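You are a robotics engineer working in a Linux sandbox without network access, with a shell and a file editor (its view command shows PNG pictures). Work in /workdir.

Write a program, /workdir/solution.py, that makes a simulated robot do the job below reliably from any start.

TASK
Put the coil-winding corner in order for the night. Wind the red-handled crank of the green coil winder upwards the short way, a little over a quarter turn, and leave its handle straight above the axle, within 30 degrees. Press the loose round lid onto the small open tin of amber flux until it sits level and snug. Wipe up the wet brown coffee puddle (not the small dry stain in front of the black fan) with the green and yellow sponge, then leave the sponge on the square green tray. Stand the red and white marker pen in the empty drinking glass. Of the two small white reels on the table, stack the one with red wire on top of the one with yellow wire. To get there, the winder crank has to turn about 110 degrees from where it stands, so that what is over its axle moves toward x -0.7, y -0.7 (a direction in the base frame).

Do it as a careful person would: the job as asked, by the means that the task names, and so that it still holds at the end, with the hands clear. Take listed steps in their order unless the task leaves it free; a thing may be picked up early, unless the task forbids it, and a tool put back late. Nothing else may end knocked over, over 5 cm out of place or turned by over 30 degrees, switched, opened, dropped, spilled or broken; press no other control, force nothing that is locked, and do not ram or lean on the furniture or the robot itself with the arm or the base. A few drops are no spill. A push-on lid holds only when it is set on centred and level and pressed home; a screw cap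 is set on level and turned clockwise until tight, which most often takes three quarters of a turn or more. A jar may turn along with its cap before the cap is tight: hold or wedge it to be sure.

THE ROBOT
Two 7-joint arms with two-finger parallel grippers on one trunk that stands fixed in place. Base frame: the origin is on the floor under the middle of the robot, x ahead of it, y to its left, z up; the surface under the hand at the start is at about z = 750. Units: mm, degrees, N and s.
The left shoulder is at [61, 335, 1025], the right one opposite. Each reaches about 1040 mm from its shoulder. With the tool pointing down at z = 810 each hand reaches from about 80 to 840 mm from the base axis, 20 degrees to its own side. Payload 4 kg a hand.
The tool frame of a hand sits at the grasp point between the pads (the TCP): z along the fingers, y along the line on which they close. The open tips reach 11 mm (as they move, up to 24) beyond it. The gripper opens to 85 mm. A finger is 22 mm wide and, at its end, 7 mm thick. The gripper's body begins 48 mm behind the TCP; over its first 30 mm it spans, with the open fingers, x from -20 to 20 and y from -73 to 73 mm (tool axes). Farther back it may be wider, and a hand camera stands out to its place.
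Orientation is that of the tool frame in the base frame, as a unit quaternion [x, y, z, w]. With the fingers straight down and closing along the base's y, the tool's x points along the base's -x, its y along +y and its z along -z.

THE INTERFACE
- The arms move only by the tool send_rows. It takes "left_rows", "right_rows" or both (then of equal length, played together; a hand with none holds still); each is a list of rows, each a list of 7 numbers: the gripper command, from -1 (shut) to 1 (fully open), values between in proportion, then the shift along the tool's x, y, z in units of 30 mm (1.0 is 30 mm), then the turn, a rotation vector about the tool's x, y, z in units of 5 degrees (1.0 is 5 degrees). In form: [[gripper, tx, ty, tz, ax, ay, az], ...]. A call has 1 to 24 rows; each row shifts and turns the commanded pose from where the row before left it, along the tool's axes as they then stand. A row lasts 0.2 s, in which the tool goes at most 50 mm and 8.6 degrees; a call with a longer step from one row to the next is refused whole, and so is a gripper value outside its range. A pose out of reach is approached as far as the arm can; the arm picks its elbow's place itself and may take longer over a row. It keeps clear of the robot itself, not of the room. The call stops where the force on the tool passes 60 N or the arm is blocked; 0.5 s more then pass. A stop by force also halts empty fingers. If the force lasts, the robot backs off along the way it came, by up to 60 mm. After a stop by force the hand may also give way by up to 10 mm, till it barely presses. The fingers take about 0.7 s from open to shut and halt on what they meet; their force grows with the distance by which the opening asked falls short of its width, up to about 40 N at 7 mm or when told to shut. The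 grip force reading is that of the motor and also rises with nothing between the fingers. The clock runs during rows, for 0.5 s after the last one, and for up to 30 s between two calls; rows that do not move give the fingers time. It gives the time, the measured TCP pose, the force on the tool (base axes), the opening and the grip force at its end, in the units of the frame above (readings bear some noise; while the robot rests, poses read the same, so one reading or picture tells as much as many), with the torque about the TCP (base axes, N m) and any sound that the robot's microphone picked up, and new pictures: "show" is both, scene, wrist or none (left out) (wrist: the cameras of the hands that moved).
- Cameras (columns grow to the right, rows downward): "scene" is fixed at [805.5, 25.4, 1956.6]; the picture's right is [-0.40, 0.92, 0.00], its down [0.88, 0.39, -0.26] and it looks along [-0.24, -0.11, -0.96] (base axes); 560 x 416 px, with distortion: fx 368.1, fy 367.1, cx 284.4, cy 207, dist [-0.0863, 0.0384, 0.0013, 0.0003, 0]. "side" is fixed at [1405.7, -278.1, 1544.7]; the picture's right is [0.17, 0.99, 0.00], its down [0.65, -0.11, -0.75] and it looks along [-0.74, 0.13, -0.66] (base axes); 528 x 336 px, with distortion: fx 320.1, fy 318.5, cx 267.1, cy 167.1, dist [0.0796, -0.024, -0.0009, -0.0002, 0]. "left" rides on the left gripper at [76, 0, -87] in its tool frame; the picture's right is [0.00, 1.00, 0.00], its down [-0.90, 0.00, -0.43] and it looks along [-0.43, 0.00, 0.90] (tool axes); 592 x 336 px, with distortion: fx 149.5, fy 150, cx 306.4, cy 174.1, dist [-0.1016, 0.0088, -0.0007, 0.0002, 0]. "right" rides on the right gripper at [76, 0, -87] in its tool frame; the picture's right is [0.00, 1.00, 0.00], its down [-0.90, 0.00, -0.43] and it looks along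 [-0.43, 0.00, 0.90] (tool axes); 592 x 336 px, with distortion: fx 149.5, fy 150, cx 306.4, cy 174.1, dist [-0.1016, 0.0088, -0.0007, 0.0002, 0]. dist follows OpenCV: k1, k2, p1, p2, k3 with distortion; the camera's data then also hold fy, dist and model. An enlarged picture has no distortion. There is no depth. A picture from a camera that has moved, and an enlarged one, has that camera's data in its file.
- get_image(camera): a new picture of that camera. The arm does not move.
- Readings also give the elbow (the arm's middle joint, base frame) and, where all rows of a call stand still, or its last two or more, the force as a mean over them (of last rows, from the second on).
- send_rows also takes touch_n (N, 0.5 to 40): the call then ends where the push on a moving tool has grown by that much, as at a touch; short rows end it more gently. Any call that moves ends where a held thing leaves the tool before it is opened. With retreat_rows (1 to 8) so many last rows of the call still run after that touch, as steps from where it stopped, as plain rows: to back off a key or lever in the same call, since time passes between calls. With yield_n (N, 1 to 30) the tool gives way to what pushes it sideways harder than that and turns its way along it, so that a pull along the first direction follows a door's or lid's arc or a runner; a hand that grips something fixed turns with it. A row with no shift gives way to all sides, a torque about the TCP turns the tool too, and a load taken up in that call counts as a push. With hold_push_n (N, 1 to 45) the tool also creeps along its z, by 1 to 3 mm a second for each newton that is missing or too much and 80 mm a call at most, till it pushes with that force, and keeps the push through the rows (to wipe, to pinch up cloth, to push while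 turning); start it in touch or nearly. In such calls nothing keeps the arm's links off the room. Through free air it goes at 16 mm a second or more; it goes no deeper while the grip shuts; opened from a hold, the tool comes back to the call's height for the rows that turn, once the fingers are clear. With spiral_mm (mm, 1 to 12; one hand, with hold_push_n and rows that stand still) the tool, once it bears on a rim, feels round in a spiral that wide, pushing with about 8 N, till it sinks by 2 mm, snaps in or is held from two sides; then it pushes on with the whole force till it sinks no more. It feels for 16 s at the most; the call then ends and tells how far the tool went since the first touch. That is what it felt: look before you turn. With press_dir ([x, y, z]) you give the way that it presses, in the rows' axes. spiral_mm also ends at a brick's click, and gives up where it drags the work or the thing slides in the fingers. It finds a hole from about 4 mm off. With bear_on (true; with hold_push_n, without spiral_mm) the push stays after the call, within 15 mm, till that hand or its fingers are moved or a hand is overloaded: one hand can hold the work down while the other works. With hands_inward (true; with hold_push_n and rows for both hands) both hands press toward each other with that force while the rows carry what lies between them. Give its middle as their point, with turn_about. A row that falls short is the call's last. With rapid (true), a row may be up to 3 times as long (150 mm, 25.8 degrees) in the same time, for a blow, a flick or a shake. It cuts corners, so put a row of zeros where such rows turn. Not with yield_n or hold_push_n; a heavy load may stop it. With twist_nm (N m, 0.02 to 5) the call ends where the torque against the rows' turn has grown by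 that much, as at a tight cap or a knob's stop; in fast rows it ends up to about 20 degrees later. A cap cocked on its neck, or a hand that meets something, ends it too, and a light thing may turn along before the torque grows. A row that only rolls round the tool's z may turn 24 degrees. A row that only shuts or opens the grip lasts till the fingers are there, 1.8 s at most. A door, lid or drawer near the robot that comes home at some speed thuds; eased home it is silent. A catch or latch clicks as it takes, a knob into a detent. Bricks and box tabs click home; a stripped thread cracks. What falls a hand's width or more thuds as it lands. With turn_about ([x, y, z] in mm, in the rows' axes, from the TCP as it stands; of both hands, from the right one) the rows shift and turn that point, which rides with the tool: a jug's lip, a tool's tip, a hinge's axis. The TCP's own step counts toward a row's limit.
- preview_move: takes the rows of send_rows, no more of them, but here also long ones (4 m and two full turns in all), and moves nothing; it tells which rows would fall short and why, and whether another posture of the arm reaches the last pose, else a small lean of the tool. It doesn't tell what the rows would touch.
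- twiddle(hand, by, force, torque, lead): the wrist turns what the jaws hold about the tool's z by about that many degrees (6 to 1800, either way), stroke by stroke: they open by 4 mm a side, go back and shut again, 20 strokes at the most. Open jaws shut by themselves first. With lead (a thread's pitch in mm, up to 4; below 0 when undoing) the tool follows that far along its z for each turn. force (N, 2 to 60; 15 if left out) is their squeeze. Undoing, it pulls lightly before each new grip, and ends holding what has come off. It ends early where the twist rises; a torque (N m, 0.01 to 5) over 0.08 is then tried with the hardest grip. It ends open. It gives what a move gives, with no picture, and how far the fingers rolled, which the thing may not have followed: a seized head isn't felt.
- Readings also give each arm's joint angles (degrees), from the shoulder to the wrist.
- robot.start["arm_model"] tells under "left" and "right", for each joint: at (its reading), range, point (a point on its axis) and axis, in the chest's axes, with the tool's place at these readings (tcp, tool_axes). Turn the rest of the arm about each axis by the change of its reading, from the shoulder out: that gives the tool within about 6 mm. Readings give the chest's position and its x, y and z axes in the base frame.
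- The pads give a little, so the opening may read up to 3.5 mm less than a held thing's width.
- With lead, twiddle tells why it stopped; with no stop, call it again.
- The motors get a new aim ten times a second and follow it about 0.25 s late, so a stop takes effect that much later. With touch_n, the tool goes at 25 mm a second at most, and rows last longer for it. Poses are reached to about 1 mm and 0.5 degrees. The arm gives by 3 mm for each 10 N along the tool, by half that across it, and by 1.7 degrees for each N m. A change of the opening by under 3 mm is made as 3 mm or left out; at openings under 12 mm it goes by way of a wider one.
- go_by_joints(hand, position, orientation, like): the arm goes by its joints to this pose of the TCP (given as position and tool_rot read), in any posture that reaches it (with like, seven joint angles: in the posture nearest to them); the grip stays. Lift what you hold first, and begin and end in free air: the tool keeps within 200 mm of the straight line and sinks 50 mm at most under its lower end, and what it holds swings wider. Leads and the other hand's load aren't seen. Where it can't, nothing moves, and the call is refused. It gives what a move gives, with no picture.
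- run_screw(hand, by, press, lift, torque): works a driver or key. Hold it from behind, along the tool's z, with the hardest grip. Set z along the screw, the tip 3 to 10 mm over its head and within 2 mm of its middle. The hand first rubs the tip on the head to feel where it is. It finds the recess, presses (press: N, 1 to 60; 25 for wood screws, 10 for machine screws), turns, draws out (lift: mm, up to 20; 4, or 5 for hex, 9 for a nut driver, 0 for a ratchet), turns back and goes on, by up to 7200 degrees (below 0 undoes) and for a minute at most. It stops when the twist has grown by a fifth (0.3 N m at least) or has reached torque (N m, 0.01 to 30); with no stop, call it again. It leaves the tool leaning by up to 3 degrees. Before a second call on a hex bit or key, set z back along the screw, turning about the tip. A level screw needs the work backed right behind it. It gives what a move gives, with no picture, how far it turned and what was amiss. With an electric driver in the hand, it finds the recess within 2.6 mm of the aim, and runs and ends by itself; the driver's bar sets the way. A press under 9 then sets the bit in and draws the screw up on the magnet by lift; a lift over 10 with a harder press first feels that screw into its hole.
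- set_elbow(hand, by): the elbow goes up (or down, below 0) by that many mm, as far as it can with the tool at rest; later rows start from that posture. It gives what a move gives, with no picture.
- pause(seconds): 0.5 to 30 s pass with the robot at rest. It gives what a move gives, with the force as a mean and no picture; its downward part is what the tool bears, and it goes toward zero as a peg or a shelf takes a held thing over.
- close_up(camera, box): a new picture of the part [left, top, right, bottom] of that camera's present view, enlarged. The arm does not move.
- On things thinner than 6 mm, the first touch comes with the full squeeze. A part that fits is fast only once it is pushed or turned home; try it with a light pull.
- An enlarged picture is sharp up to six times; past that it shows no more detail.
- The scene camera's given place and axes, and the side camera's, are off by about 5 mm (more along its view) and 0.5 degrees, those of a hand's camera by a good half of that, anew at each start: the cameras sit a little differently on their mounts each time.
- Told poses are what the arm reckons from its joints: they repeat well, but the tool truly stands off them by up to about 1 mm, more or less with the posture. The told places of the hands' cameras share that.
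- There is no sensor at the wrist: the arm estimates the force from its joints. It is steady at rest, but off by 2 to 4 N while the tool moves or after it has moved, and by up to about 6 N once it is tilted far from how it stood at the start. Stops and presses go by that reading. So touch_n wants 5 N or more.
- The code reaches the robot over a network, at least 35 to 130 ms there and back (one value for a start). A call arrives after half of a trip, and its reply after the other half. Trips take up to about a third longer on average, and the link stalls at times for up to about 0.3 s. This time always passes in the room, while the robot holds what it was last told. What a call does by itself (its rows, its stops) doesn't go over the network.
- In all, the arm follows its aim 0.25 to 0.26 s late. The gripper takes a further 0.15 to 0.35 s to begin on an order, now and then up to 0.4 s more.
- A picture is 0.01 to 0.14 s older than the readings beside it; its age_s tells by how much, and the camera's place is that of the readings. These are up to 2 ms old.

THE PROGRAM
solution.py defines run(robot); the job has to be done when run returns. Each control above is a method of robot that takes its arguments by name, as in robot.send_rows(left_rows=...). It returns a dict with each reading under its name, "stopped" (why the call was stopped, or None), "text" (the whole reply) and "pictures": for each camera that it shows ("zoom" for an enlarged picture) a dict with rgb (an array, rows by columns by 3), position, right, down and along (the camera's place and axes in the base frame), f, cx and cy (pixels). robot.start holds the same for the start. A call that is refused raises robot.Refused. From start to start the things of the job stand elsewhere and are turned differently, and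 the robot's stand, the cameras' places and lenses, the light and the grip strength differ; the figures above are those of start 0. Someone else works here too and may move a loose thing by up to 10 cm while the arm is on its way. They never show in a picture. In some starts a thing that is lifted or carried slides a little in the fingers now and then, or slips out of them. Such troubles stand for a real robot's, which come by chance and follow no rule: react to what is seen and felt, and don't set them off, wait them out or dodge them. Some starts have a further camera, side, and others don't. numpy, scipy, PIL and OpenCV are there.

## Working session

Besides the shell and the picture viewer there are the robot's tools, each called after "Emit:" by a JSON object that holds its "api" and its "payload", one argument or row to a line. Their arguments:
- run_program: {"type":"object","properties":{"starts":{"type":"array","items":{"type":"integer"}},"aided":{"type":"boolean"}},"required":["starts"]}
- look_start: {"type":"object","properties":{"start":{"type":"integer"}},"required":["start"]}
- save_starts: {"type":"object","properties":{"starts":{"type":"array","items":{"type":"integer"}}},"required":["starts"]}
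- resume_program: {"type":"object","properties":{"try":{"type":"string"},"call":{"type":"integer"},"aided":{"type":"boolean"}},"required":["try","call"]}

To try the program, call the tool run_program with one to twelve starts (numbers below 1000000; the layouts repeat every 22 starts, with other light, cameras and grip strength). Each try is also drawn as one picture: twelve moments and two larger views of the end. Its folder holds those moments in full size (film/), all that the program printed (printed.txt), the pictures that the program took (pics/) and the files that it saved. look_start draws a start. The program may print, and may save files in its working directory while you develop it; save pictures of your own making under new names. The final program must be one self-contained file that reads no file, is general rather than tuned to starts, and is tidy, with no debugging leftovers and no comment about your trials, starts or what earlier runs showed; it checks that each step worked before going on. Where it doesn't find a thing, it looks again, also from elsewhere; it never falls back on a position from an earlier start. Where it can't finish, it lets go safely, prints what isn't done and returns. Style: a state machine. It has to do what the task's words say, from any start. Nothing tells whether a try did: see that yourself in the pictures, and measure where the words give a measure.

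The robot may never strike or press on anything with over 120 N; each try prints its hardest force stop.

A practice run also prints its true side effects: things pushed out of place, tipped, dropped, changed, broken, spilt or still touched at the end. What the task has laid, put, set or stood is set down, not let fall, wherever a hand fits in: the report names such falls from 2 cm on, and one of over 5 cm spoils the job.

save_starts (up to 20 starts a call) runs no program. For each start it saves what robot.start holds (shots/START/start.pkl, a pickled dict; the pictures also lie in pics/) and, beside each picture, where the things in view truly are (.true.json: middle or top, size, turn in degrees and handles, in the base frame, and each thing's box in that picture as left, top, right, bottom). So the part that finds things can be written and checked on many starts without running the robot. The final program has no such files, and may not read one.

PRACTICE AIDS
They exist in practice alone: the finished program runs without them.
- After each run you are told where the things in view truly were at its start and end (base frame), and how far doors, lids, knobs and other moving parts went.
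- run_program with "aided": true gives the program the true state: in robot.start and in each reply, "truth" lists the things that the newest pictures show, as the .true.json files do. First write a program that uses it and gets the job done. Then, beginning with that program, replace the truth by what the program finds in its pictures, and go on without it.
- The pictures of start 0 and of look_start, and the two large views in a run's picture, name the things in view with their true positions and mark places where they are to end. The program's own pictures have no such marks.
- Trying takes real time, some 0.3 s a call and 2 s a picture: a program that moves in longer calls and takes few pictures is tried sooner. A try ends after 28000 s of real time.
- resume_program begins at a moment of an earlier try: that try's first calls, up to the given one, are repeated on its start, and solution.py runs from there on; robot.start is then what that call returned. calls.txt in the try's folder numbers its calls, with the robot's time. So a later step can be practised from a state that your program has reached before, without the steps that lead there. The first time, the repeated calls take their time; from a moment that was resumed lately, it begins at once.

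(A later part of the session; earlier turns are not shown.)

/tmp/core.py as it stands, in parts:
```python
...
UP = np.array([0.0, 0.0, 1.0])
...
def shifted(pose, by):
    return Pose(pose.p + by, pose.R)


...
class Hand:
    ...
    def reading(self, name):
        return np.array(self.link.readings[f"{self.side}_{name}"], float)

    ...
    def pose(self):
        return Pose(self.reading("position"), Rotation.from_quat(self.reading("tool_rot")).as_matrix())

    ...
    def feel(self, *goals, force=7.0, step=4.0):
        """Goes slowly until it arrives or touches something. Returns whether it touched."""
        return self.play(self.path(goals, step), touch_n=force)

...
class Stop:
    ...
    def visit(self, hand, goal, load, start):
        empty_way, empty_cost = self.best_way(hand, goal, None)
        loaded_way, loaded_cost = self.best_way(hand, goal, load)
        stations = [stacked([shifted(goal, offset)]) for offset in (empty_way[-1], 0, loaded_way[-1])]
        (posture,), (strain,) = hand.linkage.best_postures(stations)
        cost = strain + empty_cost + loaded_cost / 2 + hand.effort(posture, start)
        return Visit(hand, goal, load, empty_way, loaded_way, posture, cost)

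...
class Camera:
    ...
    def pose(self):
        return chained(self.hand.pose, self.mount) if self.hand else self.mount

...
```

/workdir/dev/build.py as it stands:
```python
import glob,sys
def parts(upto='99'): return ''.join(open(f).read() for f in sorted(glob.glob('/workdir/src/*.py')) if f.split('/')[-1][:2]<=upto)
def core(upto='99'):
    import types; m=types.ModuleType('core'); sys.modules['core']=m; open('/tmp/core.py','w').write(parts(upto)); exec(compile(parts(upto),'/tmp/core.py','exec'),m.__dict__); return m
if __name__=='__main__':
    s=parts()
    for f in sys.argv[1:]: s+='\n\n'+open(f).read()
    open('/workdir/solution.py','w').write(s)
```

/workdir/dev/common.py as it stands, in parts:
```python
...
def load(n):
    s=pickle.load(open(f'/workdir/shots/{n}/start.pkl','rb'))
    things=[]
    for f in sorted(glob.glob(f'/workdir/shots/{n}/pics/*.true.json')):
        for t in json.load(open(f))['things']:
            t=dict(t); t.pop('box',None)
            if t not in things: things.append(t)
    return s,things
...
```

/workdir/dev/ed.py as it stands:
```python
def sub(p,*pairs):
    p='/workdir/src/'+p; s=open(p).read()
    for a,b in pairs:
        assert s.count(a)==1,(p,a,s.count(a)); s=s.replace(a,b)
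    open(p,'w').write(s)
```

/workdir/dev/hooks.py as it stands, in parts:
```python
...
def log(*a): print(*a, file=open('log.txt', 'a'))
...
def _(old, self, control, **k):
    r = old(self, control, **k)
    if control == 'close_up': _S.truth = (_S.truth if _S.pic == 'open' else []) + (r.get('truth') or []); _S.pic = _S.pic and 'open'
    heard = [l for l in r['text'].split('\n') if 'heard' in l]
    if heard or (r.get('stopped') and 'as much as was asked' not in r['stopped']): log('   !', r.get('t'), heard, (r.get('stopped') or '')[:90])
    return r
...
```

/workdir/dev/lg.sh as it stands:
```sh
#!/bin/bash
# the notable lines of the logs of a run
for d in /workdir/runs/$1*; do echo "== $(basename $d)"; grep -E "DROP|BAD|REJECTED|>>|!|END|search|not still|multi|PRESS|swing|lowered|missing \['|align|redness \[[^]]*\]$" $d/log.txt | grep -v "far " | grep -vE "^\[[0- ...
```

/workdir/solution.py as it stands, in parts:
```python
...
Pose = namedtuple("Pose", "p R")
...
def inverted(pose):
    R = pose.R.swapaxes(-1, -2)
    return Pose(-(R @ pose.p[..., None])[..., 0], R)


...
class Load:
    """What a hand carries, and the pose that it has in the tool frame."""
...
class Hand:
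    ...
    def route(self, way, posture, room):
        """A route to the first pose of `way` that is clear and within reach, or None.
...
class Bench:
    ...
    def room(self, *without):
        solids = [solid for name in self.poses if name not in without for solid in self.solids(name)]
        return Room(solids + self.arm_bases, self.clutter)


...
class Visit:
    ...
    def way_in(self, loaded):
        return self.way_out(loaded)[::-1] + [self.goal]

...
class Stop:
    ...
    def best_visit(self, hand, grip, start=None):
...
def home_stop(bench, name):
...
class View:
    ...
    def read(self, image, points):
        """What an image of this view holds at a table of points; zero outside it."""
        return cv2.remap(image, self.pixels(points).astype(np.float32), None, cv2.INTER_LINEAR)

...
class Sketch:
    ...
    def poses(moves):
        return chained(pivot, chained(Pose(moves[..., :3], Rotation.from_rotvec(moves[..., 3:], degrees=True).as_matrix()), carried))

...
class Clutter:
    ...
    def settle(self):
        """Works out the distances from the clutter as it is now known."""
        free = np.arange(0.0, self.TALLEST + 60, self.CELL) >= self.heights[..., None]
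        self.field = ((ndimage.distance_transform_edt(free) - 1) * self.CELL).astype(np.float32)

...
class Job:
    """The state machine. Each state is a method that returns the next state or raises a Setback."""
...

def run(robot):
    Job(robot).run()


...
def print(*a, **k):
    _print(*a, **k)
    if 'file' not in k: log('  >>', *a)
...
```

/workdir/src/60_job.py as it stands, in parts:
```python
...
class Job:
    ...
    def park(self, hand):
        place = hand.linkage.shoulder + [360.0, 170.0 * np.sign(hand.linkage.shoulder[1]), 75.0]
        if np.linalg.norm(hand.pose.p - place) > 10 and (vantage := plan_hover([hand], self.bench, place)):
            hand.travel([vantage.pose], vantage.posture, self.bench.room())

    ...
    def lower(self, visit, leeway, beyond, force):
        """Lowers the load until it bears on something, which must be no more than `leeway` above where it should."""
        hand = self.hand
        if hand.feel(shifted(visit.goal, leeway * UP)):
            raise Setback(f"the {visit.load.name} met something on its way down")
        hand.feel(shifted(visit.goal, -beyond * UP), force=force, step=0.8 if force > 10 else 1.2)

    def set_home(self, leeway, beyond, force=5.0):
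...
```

```bash
cd /workdir/runs; sed -n '/TAKE_REEL/,$p' 020_start113/log.txt | cut -c1-140; echo; sed -n '/TAKE_REEL/,$p' 020_start122/log.txt | cut -c1-140; cat ../src/20_arm.py
```

```text
[253] TAKE_REEL
  46 look yellow reel l w0.80 o0.79 c0.83 s1.00 e[-0.5, -1.8, -0.0] 
  47 look red reel r w0.80 o0.78 c0.84 s1.00 e[1.3, -0.2, -0.0] 
  redness [0.27, -0.25]
  48 look red reel r w0.92 o0.97 c0.80 s1.00 e[1.0, 0.2, -0.0] 
  49 look red reel r w0.93 o0.98 c0.84 s1.00 e[0.9, -0.0, -0.0] 
  grip red reel right p-40 r0 cost0.3 gap38
  50 held red reel w0.88 o0.98 c0.69 s0.78  by [-1.3, -0.0, -0.5] -0deg e[-1.2, -0.0, -0.6]
  51 look yellow reel r w0.83 o0.84 c0.83 s0.90 e[-0.3, 1.3, -0.0] 
  swing-rise right LOADED
  >> STACK_REEL: go_by_joints was refused: it found no way there; nothing moved
  52 held red reel w0.89 o0.95 c0.77 s0.78  by [0.1, -0.0, -0.3] -1deg e[-0.3, -0.4, -0.2] tilt1
   ! 313.4 ['heard: thud'] stopped in row 6 (right hand): the held thing left the tool; the commanded pose is now the
  >> RECOVER: the red reel slipped out of the fingers
  not still there: pen w0.80 o0.69 c1.00 s1.00
  53 check red reel s w0.81 o0.84 c0.75 s1.00 e[1.4, 2.0, 0.0] 
  search red reel scene [429.0, 202.0, 750.0] 54
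  wet scene 0 
[321] survey missing [] doubts ['pen'] wet 0 redness [0.37, -0.35]
  55 look pen r w0.97 o0.97 c0.96 s1.00 e[4.6, -0.5, 2.8] tilt90 
[333] TAKE_REEL
  56 look yellow reel l w0.80 o0.78 c0.85 s1.00 e[-1.8, -1.4, -0.0] 
  57 look red reel l w0.81 o0.80 c0.83 s1.00 e[0.1, 0.9, 0.0] 
  redness [0.6, -0.57]
  58 look red reel r w0.92 o0.98 c0.81 s1.00 e[0.8, 0.3, 0.0] 
  59 look red reel r w0.94 o0.98 c0.86 s1.00 e[0.1, 0.5, 0.0] 
  grip red reel right p-40 r0 cost0.5 gap17
  60 held red reel w0.91 o0.97 c0.78 s0.78  by [-0.6, 0.0, -0.0] -1deg e[-0.5, -0.0, -0.7]
  61 look yellow reel r w0.84 o0.84 c0.82 s0.92 e[-0.3, 0.9, -0.0] 
  swing-rise right LOADED
  62 held red reel w0.84 o0.88 c0.75 s0.78  by [-0.1, -0.1, -0.1] -1deg e[-0.9, -0.9, -0.6] tilt1
  63 look yellow reel r w0.92 o0.98 c0.80 s0.44 e[0.9, 0.2, -0.0] 
  lowered red reel 6.0  snap thud
  64 look red reel l w0.91 o0.96 c0.82 s0.91 e[0.3, 0.1, -0.4] 
[420] REVIEW
  not still there: pen w0.80 o0.70 c1.00 s1.00
  wet scene 0 
[423] survey missing [] doubts ['pen'] wet 0 redness [0.6, -0.67]
  65 look pen r w0.90 o0.91 c0.90 s1.00 e[4.1, -1.6, 3.1] tilt90 
[434] FINISH
END t=438 real=954 cpu=106 []

[235] TAKE_REEL
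  48 look yellow reel l w0.76 o0.77 c0.74 s1.00 e[0.2, 0.9, 0.0] 
  49 look red reel l w0.78 o0.76 c0.82 s1.00 e[0.0, -0.1, -0.0] 
  redness [-0.46, 0.18]
  50 look red reel r w0.80 o0.83 c0.74 s0.84 e[0.8, -0.0, 0.0] 
  51 look red reel r w0.81 o0.83 c0.76 s0.71 e[0.1, -0.1, 0.0] 
  grip red reel right p-70 r0 cost14.3 gap4
  52 held red reel w0.85 o0.92 c0.70 s0.92  by [-0.7, 0.1, 0.9] 0deg e[-1.1, -0.0, -0.0]
  swing-rise right LOADED
  53 look yellow reel r w0.81 o0.82 c0.78 s0.76 e[0.8, 0.1, -0.0] 
  54 held red reel w0.85 o0.95 c0.66 s0.92  by [-0.3, -0.2, -0.2] 0deg e[-0.8, -0.1, -0.4]
  55 look yellow reel r w0.94 o0.94 c0.94 s0.62 e[1.4, -0.4, -0.0] 
  lowered red reel -0.9  snap
  56 look red reel l w0.80 o0.79 c0.81 s0.84 e[-1.0, 0.1, -1.0] 
[307] REVIEW
  wet scene 0 
[310] survey missing [] doubts [] wet 0 redness [0.86, -0.7]
[310] FINISH
END t=310 real=852 cpu=84 []


# ---------------------------------------------------------------- the arms

class Linkage:
    """Closed-form kinematics of one arm, near enough to judge reach and to name a posture."""

    SWIVELS = np.arange(-75.0, 76.0, 15.0)

    def __init__(self, model, chest):
        axes = np.array(model["axis"], float)
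        points = np.vstack([model["point"], model["tcp"]]).astype(float)
        tool = np.array(model["tool_axes"], float).T
        for j, angle in enumerate(model["at"]):
            back = Rotation.from_rotvec(-np.radians(angle) * axes[j] / np.linalg.norm(axes[j])).as_matrix()
            axes[j + 1:] = axes[j + 1:] @ back.T
            points[j + 1:] = (points[j + 1:] - points[j]) @ back.T + points[j]
            tool = back @ tool
        self.signs = np.sign(axes.sum(1))
        self.tool = tool
        self.shoulder = np.array(chest) + points[1]
        self.upper, self.fore, self.hand = np.diff(points[[1, 3, 5, 7], 2])
        self.low, self.high = np.array(model["range"], float).T

    def postures(self, p, R):
        """For poses (n): joint angles (n, k, 7) of k ways to hold elbow and wrist, and their strain (n, k)."""
        reach = p - self.hand * R[:, :, 2] - self.shoulder
        span = np.linalg.norm(reach, axis=1)
        line = reach / span[:, None]
        cos_elbow = (span ** 2 - self.upper ** 2 - self.fore ** 2) / (2 * self.upper * self.fore)
        bend = np.arccos(np.clip(cos_elbow, -1, 1))
        rise = np.arctan2(self.fore * np.sin(bend), self.upper + self.fore * np.cos(bend))[:, None, None]
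        side = np.cross(UP, line)
        side /= np.linalg.norm(side, axis=1, keepdims=True) + 1e-9
        swivel = np.radians(self.SWIVELS)[None, :, None]
        out = np.cos(swivel) * np.cross(line, side)[:, None] + np.sin(swivel) * side[:, None]
        upper = np.cos(rise) * line[:, None] + np.sin(rise) * out
        hinge = np.cross(out, line[:, None])
        upper_frame = np.stack([np.cross(hinge, upper), hinge, upper], -1)
        q4 = np.broadcast_to(np.degrees(bend)[:, None], upper.shape[:2])
        wrist_frame = (upper_frame @ turn(1, q4)).swapaxes(-1, -2) @ (R @ self.tool.T)[:, None]
        q = np.stack([*self._zyz(upper_frame), q4, *self._zyz(wrist_frame)], -1)
        flipped = q * [1, 1, 1, 1, 1, -1, 1] + [0, 0, 0, 0, 180, 0, 180]
        q = wrap(np.concatenate([q, flipped], 1) * self.signs)
        room = np.minimum(q - self.low, self.high - q)
        elbow_height = np.tile(self.upper * upper[..., 2], 2)
        strain = (np.clip(1 - room / [35, 25, 35, 22, 35, 20, 35], 0, 1) ** 2).sum(-1) * 3
        strain += np.clip(1 - np.abs(q[..., 5]) / 30, 0, 1) * 2 + (np.tile(self.SWIVELS, 2) / 60) ** 2
        strain += np.clip(1 - elbow_height / 120, 0, 2)
        # With the upper arm upright, the shoulder may turn over into a posture that cannot reach far.
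        slope = 90 - np.degrees(np.arcsin(line[:, 2]) + rise[:, 0, 0])
        strain += 3 * np.clip(1 - slope[:, None] / 12, 0, 3) ** 2
        strain[(room < [8, 6, 8, 5, 8, 4, 8]).any(-1) | (elbow_height < 0)] = np.inf
        return q, strain

    @staticmethod
    def _zyz(M):
        return (heading(M[..., 2]), np.degrees(np.arccos(np.clip(M[..., 2, 2], -1, 1))),
                np.degrees(np.arctan2(M[..., 2, 1], -M[..., 2, 0])))

    def tool_pose(self, joints):
        q = joints * self.signs
        upper = turn(2, q[0]) @ turn(1, q[1]) @ turn(2, q[2])
        fore = upper @ turn(1, q[3])
        hand = fore @ turn(2, q[4]) @ turn(1, q[5]) @ turn(2, q[6])
        reach = self.upper * upper[:, 2] + self.fore * fore[:, 2] + self.hand * hand[:, 2]
        return Pose(self.shoulder + reach, hand @ self.tool)

    def posture_like(self, pose, joints):
        """The posture for a pose that is most like these joint angles, or None if it is out of reach."""
        (q,), (strain,) = self.postures(*stacked([pose]))
        unlike = np.abs(q - joints).max(1) + 10 * strain
        return q[unlike.argmin()] if np.isfinite(unlike.min()) else None

    def best_postures(self, stations):
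        """The easiest way to pass through a series of poses, each given for n plans, without changing posture.

        Returns the joint angles at the first pose (n, 7) and the strain (n), which is infinite if out of reach.
        """
        ways = [self.postures(*station) for station in stations]
        strain = np.max([way[1] for way in ways], 0)
        for (before, _), (after, _) in zip(ways, ways[1:]):
            strain[np.abs(after - before).max(-1) > 90] = np.inf
        pick = strain.argmin(1)
        each = np.arange(len(pick))
        return ways[0][0][each, pick], strain[each, pick]
```

```bash
cd /workdir/runs/020_start113; ls | head -80 | tr '\n' ' '; echo; grep -n "" calls.txt | sed -n '205,232p' | cut -c1-220; cat ../../dev/kin.py
```

```text
calls.txt film film.png first.pkl log.txt pics printed.txt solution.py y001_winder.pkl y002_tray.pkl y003_lid.pkl y004_pen.pkl y005_glass.pkl y006_yellowreel.pkl y007_winder.pkl y008_tray.pkl y009_sponge.pkl y010_tin.pkl y011_lid.pkl y012_pen.pkl y013_glass.pkl y014_redreel.pkl y015_yellowreel.pkl y016_winder.pkl y017_winder.pkl y018_winder.pkl y019_winder.pkl y020_lid.pkl y021_lid.pkl y022_lid_held.pkl y023_tin.pkl y024_lid_held.pkl y025_tin.pkl y026_lid.pkl y027_sponge.pkl y028_sponge.pkl y029_sponge_held.pkl y030_wet.pkl y031_sponge_held.pkl y032_sponge_held.pkl y033_wet.pkl y034_wet.pkl y035_tray.pkl y036_sponge_held.pkl y037_tray.pkl y038_sponge.pkl y039_pen.pkl y040_pen.pkl y041_pen_held.pkl y042_glass.pkl y043_pen_held.pkl y044_glass.pkl y045_pen.pkl y046_yellowreel.pkl y047_redreel.pkl y048_redreel.pkl y049_redreel.pkl y050_redreel_held.pkl y051_yellowreel.pkl y052_redreel_held.pkl y053_redreel.pkl y054_search.pkl y055_pen.pkl y056_yellowreel.pkl y057_redreel.pkl y058_redreel.pkl y059_redreel.pkl y060_redreel_held.pkl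 y061_yellowreel.pkl y062_redreel_held.pkl y063_yellowreel.pkl y064_redreel.pkl y065_pen.pkl 
205:205 295.6 s send_rows
206:206 296.6 s send_rows
207:207 297.4 s send_rows
208:208 299.7 s send_rows
209:209 301.1 s send_rows
210:210 302.1 s send_rows
211:211 302.2 s close_up
212:212 302.7 s preview_move
213:213 306.3 s send_rows
214:214 306.3 s close_up
215:215 306.6 s preview_move
216:216 307.0 s preview_move
217:217 307.1 s preview_move
218:218 307.3 s preview_move
219:219 307.4 s preview_move
220:220 307.6 s preview_move
221:221 309.8 s send_rows
222:222 309.9 s preview_move
223:223 310.2 s preview_move
224:224 310.4 s preview_move
225:225 310.6 s preview_move
226:226 310.7 s preview_move
227:227 310.9 s preview_move
228:228 311.3 s close_up
229:229 311.7 s preview_move
230:230 313.4 s send_rows
231:231 313.5 s preview_move
232:232 318.9 s send_rows
"""kinematic stand-in for the robot, to test plans and routes offline"""
from truth import *
import sys, time, io
C=build.core('99'); LOG=[]
C.log=lambda *a:None
class Refused(Exception): pass
class Kin:
    Refused=Refused
    def __init__(s,n):
        s.start=load(n)[0]; s.t=0; s.st={k:v for k,v in s.start.items() if k not in('pictures','arm_model')}
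        s.K={h:C.Linkage(s.start['arm_model'][h],s.start['chest position']) for h in('left','right')}
        for k in s.K.values(): k.SWIVELS=np.arange(-90.,91,3)
        s.swings=0; s.mingap={}
    def pose(s,h): return C.Pose(np.array(s.st[h+'_position']),C.Rotation.from_quat(s.st[h+'_tool_rot']).as_matrix())
    def ik(s,h,P,q):
        (Q,),(st,)=s.K[h].postures(*C.stacked([P])); k=s.K[h]
        ok=((Q>k.low)&(Q<k.high)).all(1)
        d=np.abs(Q-q)[:,3:].max(1); c=np.where(ok,np.linalg.norm((Q-q)[:,3:],axis=1)+3*np.minimum(st,12),np.inf); i=c.argmin()
        return Q[i] if ok[i] and d[i]<45 else None
    def sim(s,h,rows):
        P=s.pose(h); q=np.array(s.st[h+'_joint angles']); out=[]
        for r in rows:
            N=C.Pose(P.p+P.R@np.array(r[1:4])*30,P.R@C.Rotation.from_rotvec(np.array(r[4:])*5,degrees=True).as_matrix())
            for M in C.between(P,N,25,4) or [N]:
                q2=s.ik(h,M,q)
                if q2 is None: return out,False
                q=q2
            P=N; out.append((P,q))
        return out,True
    def put(s,h,P,q):
        s.st[h+'_position']=P.p.tolist(); s.st[h+'_tool_rot']=C.Rotation.from_matrix(P.R).as_quat().tolist(); s.st[h+'_joint angles']=q.tolist()
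    def reply(s): s.st['t']=s.t; return dict(s.st,text='',stopped=None)
    def preview_move(s,**k):
        (key,rows),=k.items(); return dict(text='ok' if s.sim(key[:-5],rows)[1] else 'fall short')
    def send_rows(s,touch_n=None,**k):
        (key,rows),=k.items(); h=key[:-5]
        for r in rows: assert np.linalg.norm(r[1:4])*30<=50 and np.linalg.norm(r[4:])*5<=8.6,r
        out,ok=s.sim(h,rows); s.t+=0.2*len(rows)+0.5
        if not ok: LOG.append('short')
        if out: s.put(h,*out[-1])
        L=s.job.hand.load
        if L and out: s.mingap[L.name[:3]]=max(s.mingap.get(L.name[:3],0),*[round(C.chained(P,L.pose).p[2]-750) for P,_ in out])
        w=(rows[-1][0]+1)*42.5; hand=s.job.hand; W=0
        if w in(44,0,12) or abs(w-44)<.01 or abs(w-12)<.01:
            W=18 if w<13 else 46 if (hand.load and hand.load.name=='sponge') or ('sponge' in s.job.bench.poses and C.apart(s.pose(h).p,s.job.bench.poses['sponge'].p)<30) else 58
        s.st[h+'_grip_width']=max(w,W); s.st[h+'_finger_force']=20 if W else 0
        return s.reply()
    def go_by_joints(s,hand,position,orientation,like):
        s.swings+=1; LOG.append('SWING'+('+load' if s.job.hand.load else '')); s.t+=6
        s.put(hand,C.Pose(np.array(position),C.Rotation.from_quat(orientation).as_matrix()),np.array(like)); return s.reply()
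class Eyes:
    def __init__(s,link,hands,bench):
        s.bench=bench; P=layout(C,N); bench.crank=P.pop('crank'); bench.poses.update(P); w=P['winder']; bench.clutter=BoxClutter(C,w); s.link=link
        c=w.p+w.R@[-260,-156,0]; bench.wet=np.array([c+r*C.level(a) for r in(12,25,38) for a in range(0,360,30)]); s.wiped=0; s.spill_zone=1; s.cameras={h:h for h in hands}
    def get_bearings(s): pass
    doubtful=[]; ruled_out=[]
    def survey(s): pass
    def missing(s): return []
    def has_found_all(s): return True
    def let_be(s,*a): pass
    def tell_reels_apart(s): return True
    def relocate(s,name,hand):
        if name=='lid' and s.bench.is_over_home('lid'): s.link.heard='snap'; s.bench.poses['lid']=among0(C.home_poses(s.bench,'lid'))
        elif name in C.HOMES and s.bench.is_over_home(name): s.bench.poses[name]=among0(C.home_poses(s.bench,name))
        return 0
    def look_in_hand(s,hand): pass
    def note_wet_places(s,cam): s.wiped+=1; s.bench.wet=s.bench.wet if s.wiped==1 else s.bench.wet[:0]
among0=lambda P:C.among(P,0)
C.Eyes=Eyes
_take=C.plan_transfer
def pt(hands,S,H,*a):
    v=_take(hands,S,H,*a)
    if v:
        R=v.goal.R; LOG.append(f"{S.name[:3]}:{v.hand.side[0]} p{-np.degrees(np.arcsin(R[2,0])):.0f} r{np.degrees(np.arcsin(R[2,1])):.0f} c{v.cost:.0f} g{S.hand_room.hand_gap(v.goal,S.opening):.0f}"+(' F' if v.posture[5]<0 else ''))
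    return v
C.plan_transfer=pt
_rise=C.Hand.rise
C.Hand.rise=lambda s,r:(LOG.append('RISE'+('+load' if s.load else '')),_rise(s,r))
C.print=lambda *a:LOG.append('<'+' '.join(map(str,a))+'>') if not LOG or LOG.count('<'+' '.join(map(str,a))+'>')<1 else None
if __name__=='__main__':
  for N in (map(int,sys.argv[1:]) if len(sys.argv)>1 else range(22)):
    LOG.clear(); r=Kin(N); t=time.time(); r.job=C.Job(r); r.job.run()
    print(N,f't{r.t:.0f} cpu{time.time()-t:.0f}',' | '.join(LOG),list(r.mingap.values()),flush=True)
```

```bash
cd /workdir/dev; python3 - <<'EOF'
from ed import sub
sub('../dev/hooks.py',
('''    heard = [l for l''','''    if control == 'preview_move' and 'fall short' in r['text']: log('   ! preview', r['text'][:300].replace('\\n', ' '))
    heard = [l for l'''))
sub('60_job.py',
('''        hand.feel(shifted(visit.goal, -beyond * UP), force=force, step=0.8 if force > 10 else 1.2)
''','''        deepest = shifted(visit.goal, -beyond * UP)
        hand.feel(deepest, force=force, step=0.8 if force > 10 else 1.2)
        if force < 10 and hand.pose.p[2] > visit.goal.p[2] + 3:
            # So light a touch may have been no more than the error of the force reading.
            hand.feel(deepest, force=force, step=1.2)
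'''))
EOF
python3 build.py hooks.py
```

```text
(no output)
```

Emit:
{"api": "run_program", "payload": {
  "starts": [113,114],
  "aided": true
}}

```text
start 113: the program ran to its end; ended at 359 s after 261 calls; force stops 0; side effects: none; picture: runs/021_start113/film.png
truly, at the start (base frame, mm): winder crank middle [525.0, 261.0, 839.0], turned to 70.0 degrees (shut 0.0, open 360.0); flux tin middle [511.0, -81.0, 761.0], turned -62.0 degrees; sponge middle [571.0, 18.0, 766.0]; pin tray middle [690.0, -193.0, 760.0], turned -131.0 degrees; marker pen middle [900.0, -547.0, 759.0], turned -12.0 degrees; rinsing glass middle [912.0, -372.0, 796.0], turned 172.0 degrees; wire reel middle [463.0, 79.0, 768.0], turned -17.0 degrees; wire reel middle [438.0, 334.0, 768.0], turned -20.0 degrees; counter reset button middle [505.0, 265.0, 876.0], slid to -0.0 (shut 0.0, open 2.0); flux tin lid middle [537.0, -169.0, 754.0], turned -45.0 degrees; copper wire spool middle [638.0, 296.0, 812.0], turned to 0.0 degrees (shut 0.0, open 360.0); fan rotor middle [733.0, 111.0, 842.0], turned to 0.0 degrees (shut 0.0, open 360.0); fume fan switch middle [698.0, 76.0, 780.0], turned to 8.0 degrees (shut 8.0, open -8.0); fume fan middle [725.0, 103.0, 829.0], turned -45.0 degrees; alcohol dispenser middle [580.0, 467.0, 793.0], turned -45.0 degrees; fume fan cord middle [699.0, 313.0, 762.0]
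truly, at the end (base frame, mm): winder crank middle [515.0, 251.0, 862.0], turned to 174.0 degrees (shut 0.0, open 360.0); flux tin middle [512.0, -81.0, 761.0], turned -62.0 degrees; sponge middle [688.0, -193.0, 768.0]; pin tray middle [689.0, -192.0, 760.0], turned -131.0 degrees; marker pen middle [910.0, -373.0, 829.0], turned 28.0 degrees; rinsing glass middle [912.0, -372.0, 796.0], turned 172.0 degrees; wire reel middle [438.0, 334.0, 804.0], turned 34.0 degrees; wire reel middle [438.0, 334.0, 768.0], turned -20.0 degrees; counter reset button middle [505.0, 265.0, 876.0], slid to -0.0 (shut 0.0, open 2.0); alcohol dispenser middle [580.0, 467.0, 793.0], turned -45.0 degrees; copper wire spool middle [638.0, 296.0, 812.0], turned to 24.3 degrees (shut 0.0, open 360.0); fume fan plug middle [720.0, 465.0, 795.0], turned -45.0 degrees
truly, parts that move: winder crank turns from 0 (shut) to 360 (open) degrees: 70 at the start, 70 to 174 on the way, 174 at the end; counter reset button slides from 0 (shut) to 2 (open) mm: -0 at the start, -0 to -0 on the way, -0 at the end; copper wire spool turns from 0 (shut) to 360 (open) degrees: 0 at the start, 0 to 24.3 on the way, 24.3 at the end; fan rotor turns from 0 (shut) to 360 (open) degrees: 0 at the start, 0 to 0 on the way, 0 at the end; fume fan switch turns from 8 (shut) to -8 (open) degrees: 8 at the start, 8 to 8 on the way, 8 at the end; soldering station heater switch turns from 8 (shut) to -8 (open) degrees: 8 at the start, 8 to 8 on the way, 8 at the end; heat dial turns from -120 (shut) to 120 (open) degrees: -60 at the start, -60 to -60 on the way, -60 at the end; volts dial turns from -120 (shut) to 120 (open) degrees: 0 at the start, 0 to 0 on the way, 0 at the end
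STAND_PEN: the pen slipped out of the fingers

start 114: the program ran to its end; ended at 278 s after 211 calls; force stops 0; side effects: none; picture: runs/021_start114/film.png
truly, at the start (base frame, mm): winder crank middle [490.0, 297.0, 839.0], turned to 70.0 degrees (shut 0.0, open 360.0); flux tin middle [645.0, -117.0, 761.0], turned -146.0 degrees; sponge middle [515.0, 68.0, 766.0]; pin tray middle [597.0, -216.0, 760.0], turned -132.0 degrees; marker pen middle [708.0, -220.0, 759.0], turned -136.0 degrees; rinsing glass middle [796.0, -292.0, 796.0], turned -92.0 degrees; wire reel middle [271.0, 23.0, 768.0], turned -125.0 degrees; wire reel middle [367.0, 124.0, 768.0], turned 66.0 degrees; counter reset button middle [470.0, 301.0, 876.0], slid to -0.0 (shut 0.0, open 2.0); flux tin lid middle [502.0, -134.0, 754.0], turned -45.0 degrees; copper wire spool middle [602.0, 331.0, 812.0], turned to 0.0 degrees (shut 0.0, open 360.0); fan rotor middle [697.0, 146.0, 842.0], turned to 0.0 degrees (shut 0.0, open 360.0); fume fan switch middle [663.0, 112.0, 780.0], turned to 8.0 degrees (shut 8.0, open -8.0); fume fan middle [689.0, 138.0, 829.0], turned -45.0 degrees; soldering iron cord middle [733.0, -80.0, 757.0]; soldering station heater switch middle [771.0, 11.0, 829.0], turned to 8.0 degrees (shut 8.0, open -8.0)
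truly, at the end (base frame, mm): winder crank middle [479.0, 285.0, 862.0], turned to 179.4 degrees (shut 0.0, open 360.0); flux tin middle [645.0, -118.0, 761.0], turned -146.0 degrees; sponge middle [596.0, -217.0, 768.0]; pin tray middle [596.0, -217.0, 760.0], turned -133.0 degrees; marker pen middle [795.0, -289.0, 829.0], turned 55.0 degrees; rinsing glass middle [796.0, -292.0, 796.0], turned -92.0 degrees; wire reel middle [367.0, 122.0, 804.0], turned -138.0 degrees; wire reel middle [367.0, 124.0, 768.0], turned 66.0 degrees; counter reset button middle [470.0, 301.0, 876.0], slid to -0.0 (shut 0.0, open 2.0); alcohol dispenser middle [544.0, 502.0, 793.0], turned -45.0 degrees; copper wire spool middle [602.0, 331.0, 812.0], turned to 25.6 degrees (shut 0.0, open 360.0); fume fan plug middle [685.0, 500.0, 795.0], turned -45.0 degrees; fume fan cord middle [663.0, 348.0, 762.0]; soldering station plug middle [750.0, 435.0, 795.0], turned -45.0 degrees
truly, parts that move: winder crank turns from 0 (shut) to 360 (open) degrees: 70 at the start, 69.9 to 179.4 on the way, 179.4 at the end; counter reset button slides from 0 (shut) to 2 (open) mm: -0 at the start, -0 to -0 on the way, -0 at the end; copper wire spool turns from 0 (shut) to 360 (open) degrees: 0 at the start, 0 to 25.6 on the way, 25.6 at the end; fan rotor turns from 0 (shut) to 360 (open) degrees: 0 at the start, 0 to 0 on the way, 0 at the end; fume fan switch turns from 8 (shut) to -8 (open) degrees: 8 at the start, 8 to 8 on the way, 8 at the end; soldering station heater switch turns from 8 (shut) to -8 (open) degrees: 8 at the start, 8 to 8 on the way, 8 at the end; heat dial turns from -120 (shut) to 120 (open) degrees: -60 at the start, -60 to -60 on the way, -60 at the end; supply power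 switch turns from 8 (shut) to -8 (open) degrees: 8 at the start, 8 to 8 on the way, 8 at the end
```

```bash
cd /workdir/dev; bash lg.sh 021 | cut -c1-1800; cat > pr1.py <<'EOF'
def run(robot):
    import pickle
    job = Job(robot); D = pickle.load(open('/workdir/runs/020_start113/y052_redreel_held.pkl', 'rb')); F = pickle.load(open('/workdir/runs/020_start113/first.pkl', 'rb'))
    b = job.bench; b.poses.update({n: Pose(*p) for n, p in D['poses'].items()}); b.crank = D['crank']; b.clutter.heights = F['heights'].astype(float); b.clutter.settle()
    h = job.hands[1]; L = D['hands']['right']['load']; h.load = Load(L[0], Pose(*L[1])); h.opening = 44
    v = home_stop(b, 'red reel').best_visit(h, inverted(h.load.pose))
    print('goal', v.goal.p, v.goal.R[:, 2], 'posture', v.posture.round(), 'now', h.joints, h.pose.p, h.pose.R[:, 2], 'left', job.hands[0].pose.p, job.hands[0].reading('elbow'))
    old = h.link.call
    def call(c, **k):
        r = old(c, **k); print(c, r['text'][:400]); return r
    h.link.call = call
    print(h.route(v.way_in(True), v.posture, b.room()) is None)
EOF
cat > /tmp/mk.py <<'EOF'
import sys
s=open('/workdir/solution.py').read(); i=s.index('def run(robot):')
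open('/workdir/solution.py','w').write(s[:i]+open(sys.argv[1]).read())
EOF
python3 build.py; python3 /tmp/mk.py pr1.py; tail -5 ../solution.py
```

```text
== 021_start113
align 5 [0.7, -2.1, -4.0] 1.15| lowered lid -5.3 snap| lowered sponge -3.5 snap| ! 202.5 [] stopped in row 10 (right hand): the held thing left the tool; the commanded pose is now th| >> STAND_PEN: the pen slipped out of the fingers| search pen scene [845.0, -486.0, 750.0] 41| lowered pen -0.9 snap| redness [0.27, -0.25]| lowered red reel -0.2 snap| ! preview right hand would fall short: row 1, 2 (row 1: the arm would meet the other arm; short by 22.0 mm and 0.0 degrees; another posture of the | not still there: pen w0.80 o0.70 c1.00 s1.00|END t=359 real=522 cpu=77 []|
== 021_start114
align 4 [3.6, 0.4, 8.3] 0.32| lowered lid -4.7 snap| lowered sponge -5.2 snap| lowered pen 0.1 snap| redness [-0.27, 0.36]| lowered red reel -1.1 snap|END t=277 real=433 cpu=76 []|
    old = h.link.call
    def call(c, **k):
        r = old(c, **k); print(c, r['text'][:400]); return r
    h.link.call = call
    print(h.route(v.way_in(True), v.posture, b.room()) is None)
```

Emit:
{"api": "resume_program", "payload": {
  "try": "020_start113",
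  "call": 214
}}

```text
start 113: the program crashed; ended at 306 s after 0 calls; force stops 0; side effects: wire reel red is still touched; picture: runs/022_start113/film.png
truly, at the start (base frame, mm): winder crank middle [525.0, 261.0, 839.0], turned to 70.0 degrees (shut 0.0, open 360.0); flux tin middle [511.0, -81.0, 761.0], turned -62.0 degrees; sponge middle [571.0, 18.0, 766.0]; pin tray middle [690.0, -193.0, 760.0], turned -131.0 degrees; marker pen middle [900.0, -547.0, 759.0], turned -12.0 degrees; rinsing glass middle [912.0, -372.0, 796.0], turned 172.0 degrees; wire reel middle [463.0, 79.0, 768.0], turned -17.0 degrees; wire reel middle [438.0, 334.0, 768.0], turned -20.0 degrees; counter reset button middle [505.0, 265.0, 876.0], slid to -0.0 (shut 0.0, open 2.0); flux tin lid middle [537.0, -169.0, 754.0], turned -45.0 degrees; copper wire spool middle [638.0, 296.0, 812.0], turned to 0.0 degrees (shut 0.0, open 360.0); fan rotor middle [733.0, 111.0, 842.0], turned to 0.0 degrees (shut 0.0, open 360.0); fume fan switch middle [698.0, 76.0, 780.0], turned to 8.0 degrees (shut 8.0, open -8.0); fume fan middle [725.0, 103.0, 829.0], turned -45.0 degrees; alcohol dispenser middle [580.0, 467.0, 793.0], turned -45.0 degrees; fume fan cord middle [699.0, 313.0, 762.0]
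truly, at the end (base frame, mm): winder crank middle [514.0, 250.0, 862.0], turned to 181.5 degrees (shut 0.0, open 360.0); flux tin middle [512.0, -82.0, 761.0], turned -63.0 degrees; sponge middle [687.0, -194.0, 768.0]; pin tray middle [689.0, -192.0, 760.0], turned -131.0 degrees; marker pen middle [908.0, -373.0, 829.0], turned 28.0 degrees; rinsing glass middle [912.0, -372.0, 796.0], turned 172.0 degrees; wire reel middle [418.0, 219.0, 867.0], turned 41.0 degrees; wire reel middle [438.0, 334.0, 768.0], turned -20.0 degrees; counter reset button middle [505.0, 265.0, 876.0], slid to -0.0 (shut 0.0, open 2.0); copper wire spool middle [638.0, 296.0, 812.0], turned to 25.6 degrees (shut 0.0, open 360.0); alcohol dispenser middle [580.0, 467.0, 793.0], turned -45.0 degrees; fume fan cord middle [699.0, 313.0, 762.0]; fume fan switch middle [698.0, 76.0, 780.0], turned to 8.0 degrees (shut 8.0, open -8.0); fan rotor middle [733.0, 111.0, 842.0], turned to 0.0 degrees (shut 0.0, open 360.0); flux tin lid middle [512.0, -82.0, 771.0], turned -16.0 degrees; fume fan middle [725.0, 103.0, 829.0], turned -45.0 degrees
truly, parts that move: winder crank turns from 0 (shut) to 360 (open) degrees: 70 at the start, 70 to 181.5 on the way, 181.5 at the end; counter reset button slides from 0 (shut) to 2 (open) mm: -0 at the start, -0 to -0 on the way, -0 at the end; copper wire spool turns from 0 (shut) to 360 (open) degrees: 0 at the start, 0 to 25.6 on the way, 25.6 at the end; fan rotor turns from 0 (shut) to 360 (open) degrees: 0 at the start, 0 to 0 on the way, 0 at the end; fume fan switch turns from 8 (shut) to -8 (open) degrees: 8 at the start, 8 to 8 on the way, 8 at the end; soldering station heater switch turns from 8 (shut) to -8 (open) degrees: 8 at the start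, 8 to 8 on the way, 8 at the end; heat dial turns from -120 (shut) to 120 (open) degrees: -60 at the start, -60 to -60 on the way, -60 at the end; volts dial turns from -120 (shut) to 120 (open) degrees: 0 at the start, 0 to 0 on the way, 0 at the end
Traceback (most recent call last):
  File "solution.py", line 2323, in run
    job = Job(robot); D = pickle.load(open('/workdir/runs/020_start113/y052_redreel_held.pkl', 'rb')); F = pickle.load(open('/workdir/runs/020_start113/first.pkl', 'rb'))
  File "solution.py", line 1934, in __init__
    self.eyes = Eyes(self.link, self.hands, self.bench)
                ~~~~^^^^^^^^^^^^^^^^^^^^^^^^^^^^^^^^^^^
  File "solution.py", line 1620, in __init__
    self.overhead = Camera(link, "scene")
                    ~~~~~~^^^^^^^^^^^^^^^
  File "solution.py", line 1489, in __init__
    picture = link.robot.start["pictures"][name]
              ~~~~~~~~~~~~~~~~~~~~~~~~~~~~^^^^^^
KeyError: 'scene'
```

```bash
cd /workdir/dev; python3 - <<'EOF'
s=open('pr1.py').read()
s=s.replace("job = Job(robot);","globals()['Eyes'] = lambda *a: None; job = Job(robot);")
open('pr1.py','w').write(s)
EOF
python3 build.py; python3 /tmp/mk.py pr1.py
```

```text
(no output)
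```

Emit:
{"api": "resume_program", "payload": {
  "try": "020_start113",
  "call": 214
}}

```text
start 113: the program ran to its end; ended at 308 s after 6 calls; force stops 0; side effects: wire reel red is still touched; picture: runs/023_start113/film.png
truly, at the start (base frame, mm): winder crank middle [525.0, 261.0, 839.0], turned to 70.0 degrees (shut 0.0, open 360.0); flux tin middle [511.0, -81.0, 761.0], turned -62.0 degrees; sponge middle [571.0, 18.0, 766.0]; pin tray middle [690.0, -193.0, 760.0], turned -131.0 degrees; marker pen middle [900.0, -547.0, 759.0], turned -12.0 degrees; rinsing glass middle [912.0, -372.0, 796.0], turned 172.0 degrees; wire reel middle [463.0, 79.0, 768.0], turned -17.0 degrees; wire reel middle [438.0, 334.0, 768.0], turned -20.0 degrees; counter reset button middle [505.0, 265.0, 876.0], slid to -0.0 (shut 0.0, open 2.0); flux tin lid middle [537.0, -169.0, 754.0], turned -45.0 degrees; copper wire spool middle [638.0, 296.0, 812.0], turned to 0.0 degrees (shut 0.0, open 360.0); fan rotor middle [733.0, 111.0, 842.0], turned to 0.0 degrees (shut 0.0, open 360.0); fume fan switch middle [698.0, 76.0, 780.0], turned to 8.0 degrees (shut 8.0, open -8.0); fume fan middle [725.0, 103.0, 829.0], turned -45.0 degrees; alcohol dispenser middle [580.0, 467.0, 793.0], turned -45.0 degrees; fume fan cord middle [699.0, 313.0, 762.0]
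truly, at the end (base frame, mm): winder crank middle [514.0, 250.0, 862.0], turned to 181.5 degrees (shut 0.0, open 360.0); flux tin middle [512.0, -82.0, 761.0], turned -63.0 degrees; sponge middle [687.0, -194.0, 768.0]; pin tray middle [689.0, -192.0, 760.0], turned -131.0 degrees; marker pen middle [908.0, -373.0, 829.0], turned 28.0 degrees; rinsing glass middle [912.0, -372.0, 796.0], turned 172.0 degrees; wire reel middle [418.0, 219.0, 867.0], turned 41.0 degrees; wire reel middle [438.0, 334.0, 768.0], turned -20.0 degrees; counter reset button middle [505.0, 265.0, 876.0], slid to -0.0 (shut 0.0, open 2.0); copper wire spool middle [638.0, 296.0, 812.0], turned to 25.6 degrees (shut 0.0, open 360.0); alcohol dispenser middle [580.0, 467.0, 793.0], turned -45.0 degrees; fume fan cord middle [699.0, 313.0, 762.0]; fume fan switch middle [698.0, 76.0, 780.0], turned to 8.0 degrees (shut 8.0, open -8.0); fan rotor middle [733.0, 111.0, 842.0], turned to 0.0 degrees (shut 0.0, open 360.0); flux tin lid middle [512.0, -82.0, 771.0], turned -16.0 degrees; fume fan middle [725.0, 103.0, 829.0], turned -45.0 degrees
truly, parts that move: winder crank turns from 0 (shut) to 360 (open) degrees: 70 at the start, 70 to 181.5 on the way, 181.5 at the end; counter reset button slides from 0 (shut) to 2 (open) mm: -0 at the start, -0 to -0 on the way, -0 at the end; copper wire spool turns from 0 (shut) to 360 (open) degrees: 0 at the start, 0 to 25.6 on the way, 25.6 at the end; fan rotor turns from 0 (shut) to 360 (open) degrees: 0 at the start, 0 to 0 on the way, 0 at the end; fume fan switch turns from 8 (shut) to -8 (open) degrees: 8 at the start, 8 to 8 on the way, 8 at the end
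goal [441.72013201 335.77171263 817.38833074] [ 0.65257106  0.07713787 -0.75379093] posture [ 79.  59.   0.  53.  45.  62. -93.] now [ 86.   48.   23.7  83.   32.   37.6 -88.9] [422.  219.7 880.2] [ 0.64381038  0.07794949 -0.76120435] left [ 419.8  505.8 1100.3] [ 161.   331.1 1432.9]
preview_move right hand would fall short: row 8, 9, 10 (row 8: the arm would meet the other arm; short by 12.0 mm and 0.0 degrees; another posture of the arm reaches the last pose)
preview_move right hand would fall short: row 11, 12, 13 (row 11: the arm would meet the other arm; short by 6.0 mm and 0.0 degrees; another posture of the arm reaches the last pose)
preview_move right hand would fall short: row 8, 9, 10 (row 8: the arm would meet the other arm; short by 8.0 mm and 0.0 degrees; another posture of the arm reaches the last pose)
preview_move right hand would fall short: row 11, 12, 13 (row 11: the arm would meet the other arm; short by 6.0 mm and 0.0 degrees; another posture of the arm reaches the last pose)
preview_move right hand would fall short: row 11, 12, 13 (row 11: the arm would meet the other arm; short by 13.0 mm and 0.0 degrees; another posture of the arm reaches the last pose)
preview_move right hand would fall short: row 12, 13, 14, 15, 16, 17, 18, 19, 20, 21 (row 12: the arm would meet the other arm; short by 13.0 mm and 0.0 degrees; another posture of the arm reaches the last pose)
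True
```

```bash
cd /workdir/dev; cat kall.sh; python3 - <<'EOF'
from ed import sub
sub('20_arm.py',
('''        self.upper, self.fore, self.hand = np.diff''','''        self.parking = self.shoulder + [360.0, 170.0 * np.sign(self.shoulder[1]), 75.0]
        self.upper, self.fore, self.hand = np.diff'''),
('''        reach = p - self.hand * R[:, :, 2] - self.shoulder
''','''        wrist = p - self.hand * R[:, :, 2]
        reach = wrist - self.shoulder
'''),
('''        strain[(room <''','''        # The other arm stands parked, as the mirror image of this one, and the wrist must keep away from it.
        for place, berth in ((self.shoulder, 280), (self.parking, 240)):
            strain += (np.maximum(berth - np.hypot(wrist[:, 0] - place[0], wrist[:, 1] + place[1]), 0)[:, None] / 38) ** 2
        strain[(room <'''))
sub('60_job.py',
('''        place = hand.linkage.shoulder + [360.0, 170.0 * np.sign(hand.linkage.shoulder[1]), 75.0]
''','''        place = hand.linkage.parking
'''))
EOF
bash kall.sh 2>&1 | cut -c1-230
```

```text
(timeout 570 python3 kin.py 0 1 2 3 4 5 6 7 8 9 10 > /tmp/a.txt 2>&1 & timeout 570 python3 kin.py 11 12 13 14 15 16 17 18 19 20 21 > /tmp/b.txt 2>&1; wait); cat /tmp/a.txt /tmp/b.txt | sed 's/p-0 r0 //g; s/p0 r0 //g'
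0 t182 cpu36 lid:r c0 g40 | spo:r c0 g20 | pen:r p-15 r0 c1 g27 | red:r p10 r0 c0 g48 [57, 62, 191, 88]
1 t192 cpu20 lid:l c0 g33 | spo:r c1 g54 | pen:r p-15 r0 c0 g30 | red:l p20 r0 c0 g19 [57, 63, 192, 192]
2 t186 cpu24 lid:r c0 g40 | spo:r c0 g54 | pen:r p-15 r14 c0 g32 | red:l c0 g49 [57, 64, 191, 61]
3 t199 cpu36 lid:r c0 g40 | spo:r c0 g34 | pen:r p-30 r0 c0 g33 | red:l p-30 r0 c1 g42 [57, 63, 193, 187]
4 t170 cpu46 lid:r c0 g40 | spo:r c0 g54 | pen:r c1 g16 | red:r c0 g49 [57, 53, 194, 61]
5 t183 cpu28 lid:r p8 r0 c1 g41 | spo:r p12 r0 c0 g35 | pen:r p-15 r0 c0 g38 | red:r p10 r0 c0 g19 [65, 55, 192, 72]
6 t183 cpu32 lid:l c0 g40 | spo:r c1 g17 | pen:r p-30 r0 c0 g33 | red:l p10 r0 c0 g45 [57, 53, 193, 72]
7 t177 cpu41 lid:r c0 g23 | spo:r c0 g44 | pen:r p-15 r0 c0 g38 | red:l p-10 r0 c0 g48 [57, 53, 192, 67]
8 t199 cpu18 lid:r c0 g36 | spo:r c0 g54 | pen:r p-15 r0 c0 g20 | red:r p-70 r0 c7 g9 F [57, 53, 193, 207]
9 t182 cpu30 RISE | SWING | lid:r c0 g40 | spo:r c0 g52 | pen:r p-15 r14 c0 g32 | red:l c0 g18 [64, 54, 193, 67]
10 t174 cpu44 lid:r c0 g40 | spo:r c0 g54 | pen:r p-15 r0 c0 g38 | red:r c0 g48 [57, 53, 193, 68]
11 t171 cpu40 lid:r c0 g30 | spo:r c0 g46 | pen:r p15 r0 c0 g28 | red:l p10 r0 c0 g26 [57, 65, 192, 72]
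12 t189 cpu16 lid:l c0 g40 | spo:l p12 r0 c0 g41 | pen:r p15 r0 c0 g38 | red:r p-70 r0 c5 g8 F [57, 55, 193, 67]
13 t178 cpu27 RISE | SWING | lid:l c0 g24 | spo:l c0 g54 | pen:r p-15 r0 c0 g38 | red:l p10 r0 c0 g34 [57, 62, 190, 88]
14 t196 cpu24 lid:r c0 g37 | spo:r p12 r0 c2 g7 | pen:r p-15 r0 c0 g38 | red:l p-10 r0 c1 g17 [57, 59, 193, 189]
15 t198 cpu17 lid:r p8 r0 c1 g30 | spo:r p24 r0 c0 g37 | pen:r p15 r0 c0 g28 | red:l p-30 r0 c1 g42 [65, 74, 192, 185]
16 t201 cpu11 lid:r c0 g40 | spo:r c0 g52 | pen:r p-15 r0 c0 g33 | red:l p-70 r0 c17 g6 [57, 53, 194, 186]
17 t182 cpu32 lid:r c0 g32 | spo:r c0 g54 | pen:r p15 r7 c1 g16 | red:l p40 r0 c0 g41 [57, 53, 191, 184]
18 t190 cpu12 lid:r c0 g40 | spo:r c0 g42 | pen:r p-15 r0 c0 g30 | red:l p-10 r0 c9 g6 [57, 57, 192, 158]
19 t183 cpu27 lid:l c0 g40 | spo:r c1 g11 | pen:r p-15 r0 c0 g38 | red:l p10 r0 c0 g48 [57, 53, 191, 72]
20 t182 cpu36 lid:l c0 g36 | spo:l p-12 r0 c1 g12 | pen:r p15 r0 c0 g38 | red:l p-30 r0 c1 g24 [57, 50, 194, 66]
21 t196 cpu28 lid:r c0 g40 | spo:r c0 g31 | pen:r p-15 r0 c0 g30 | red:r p50 r0 c2 g9 [57, 63, 193, 187]
```

```bash
cd /workdir/dev; python3 build.py hooks.py
```

```text
(no output)
```

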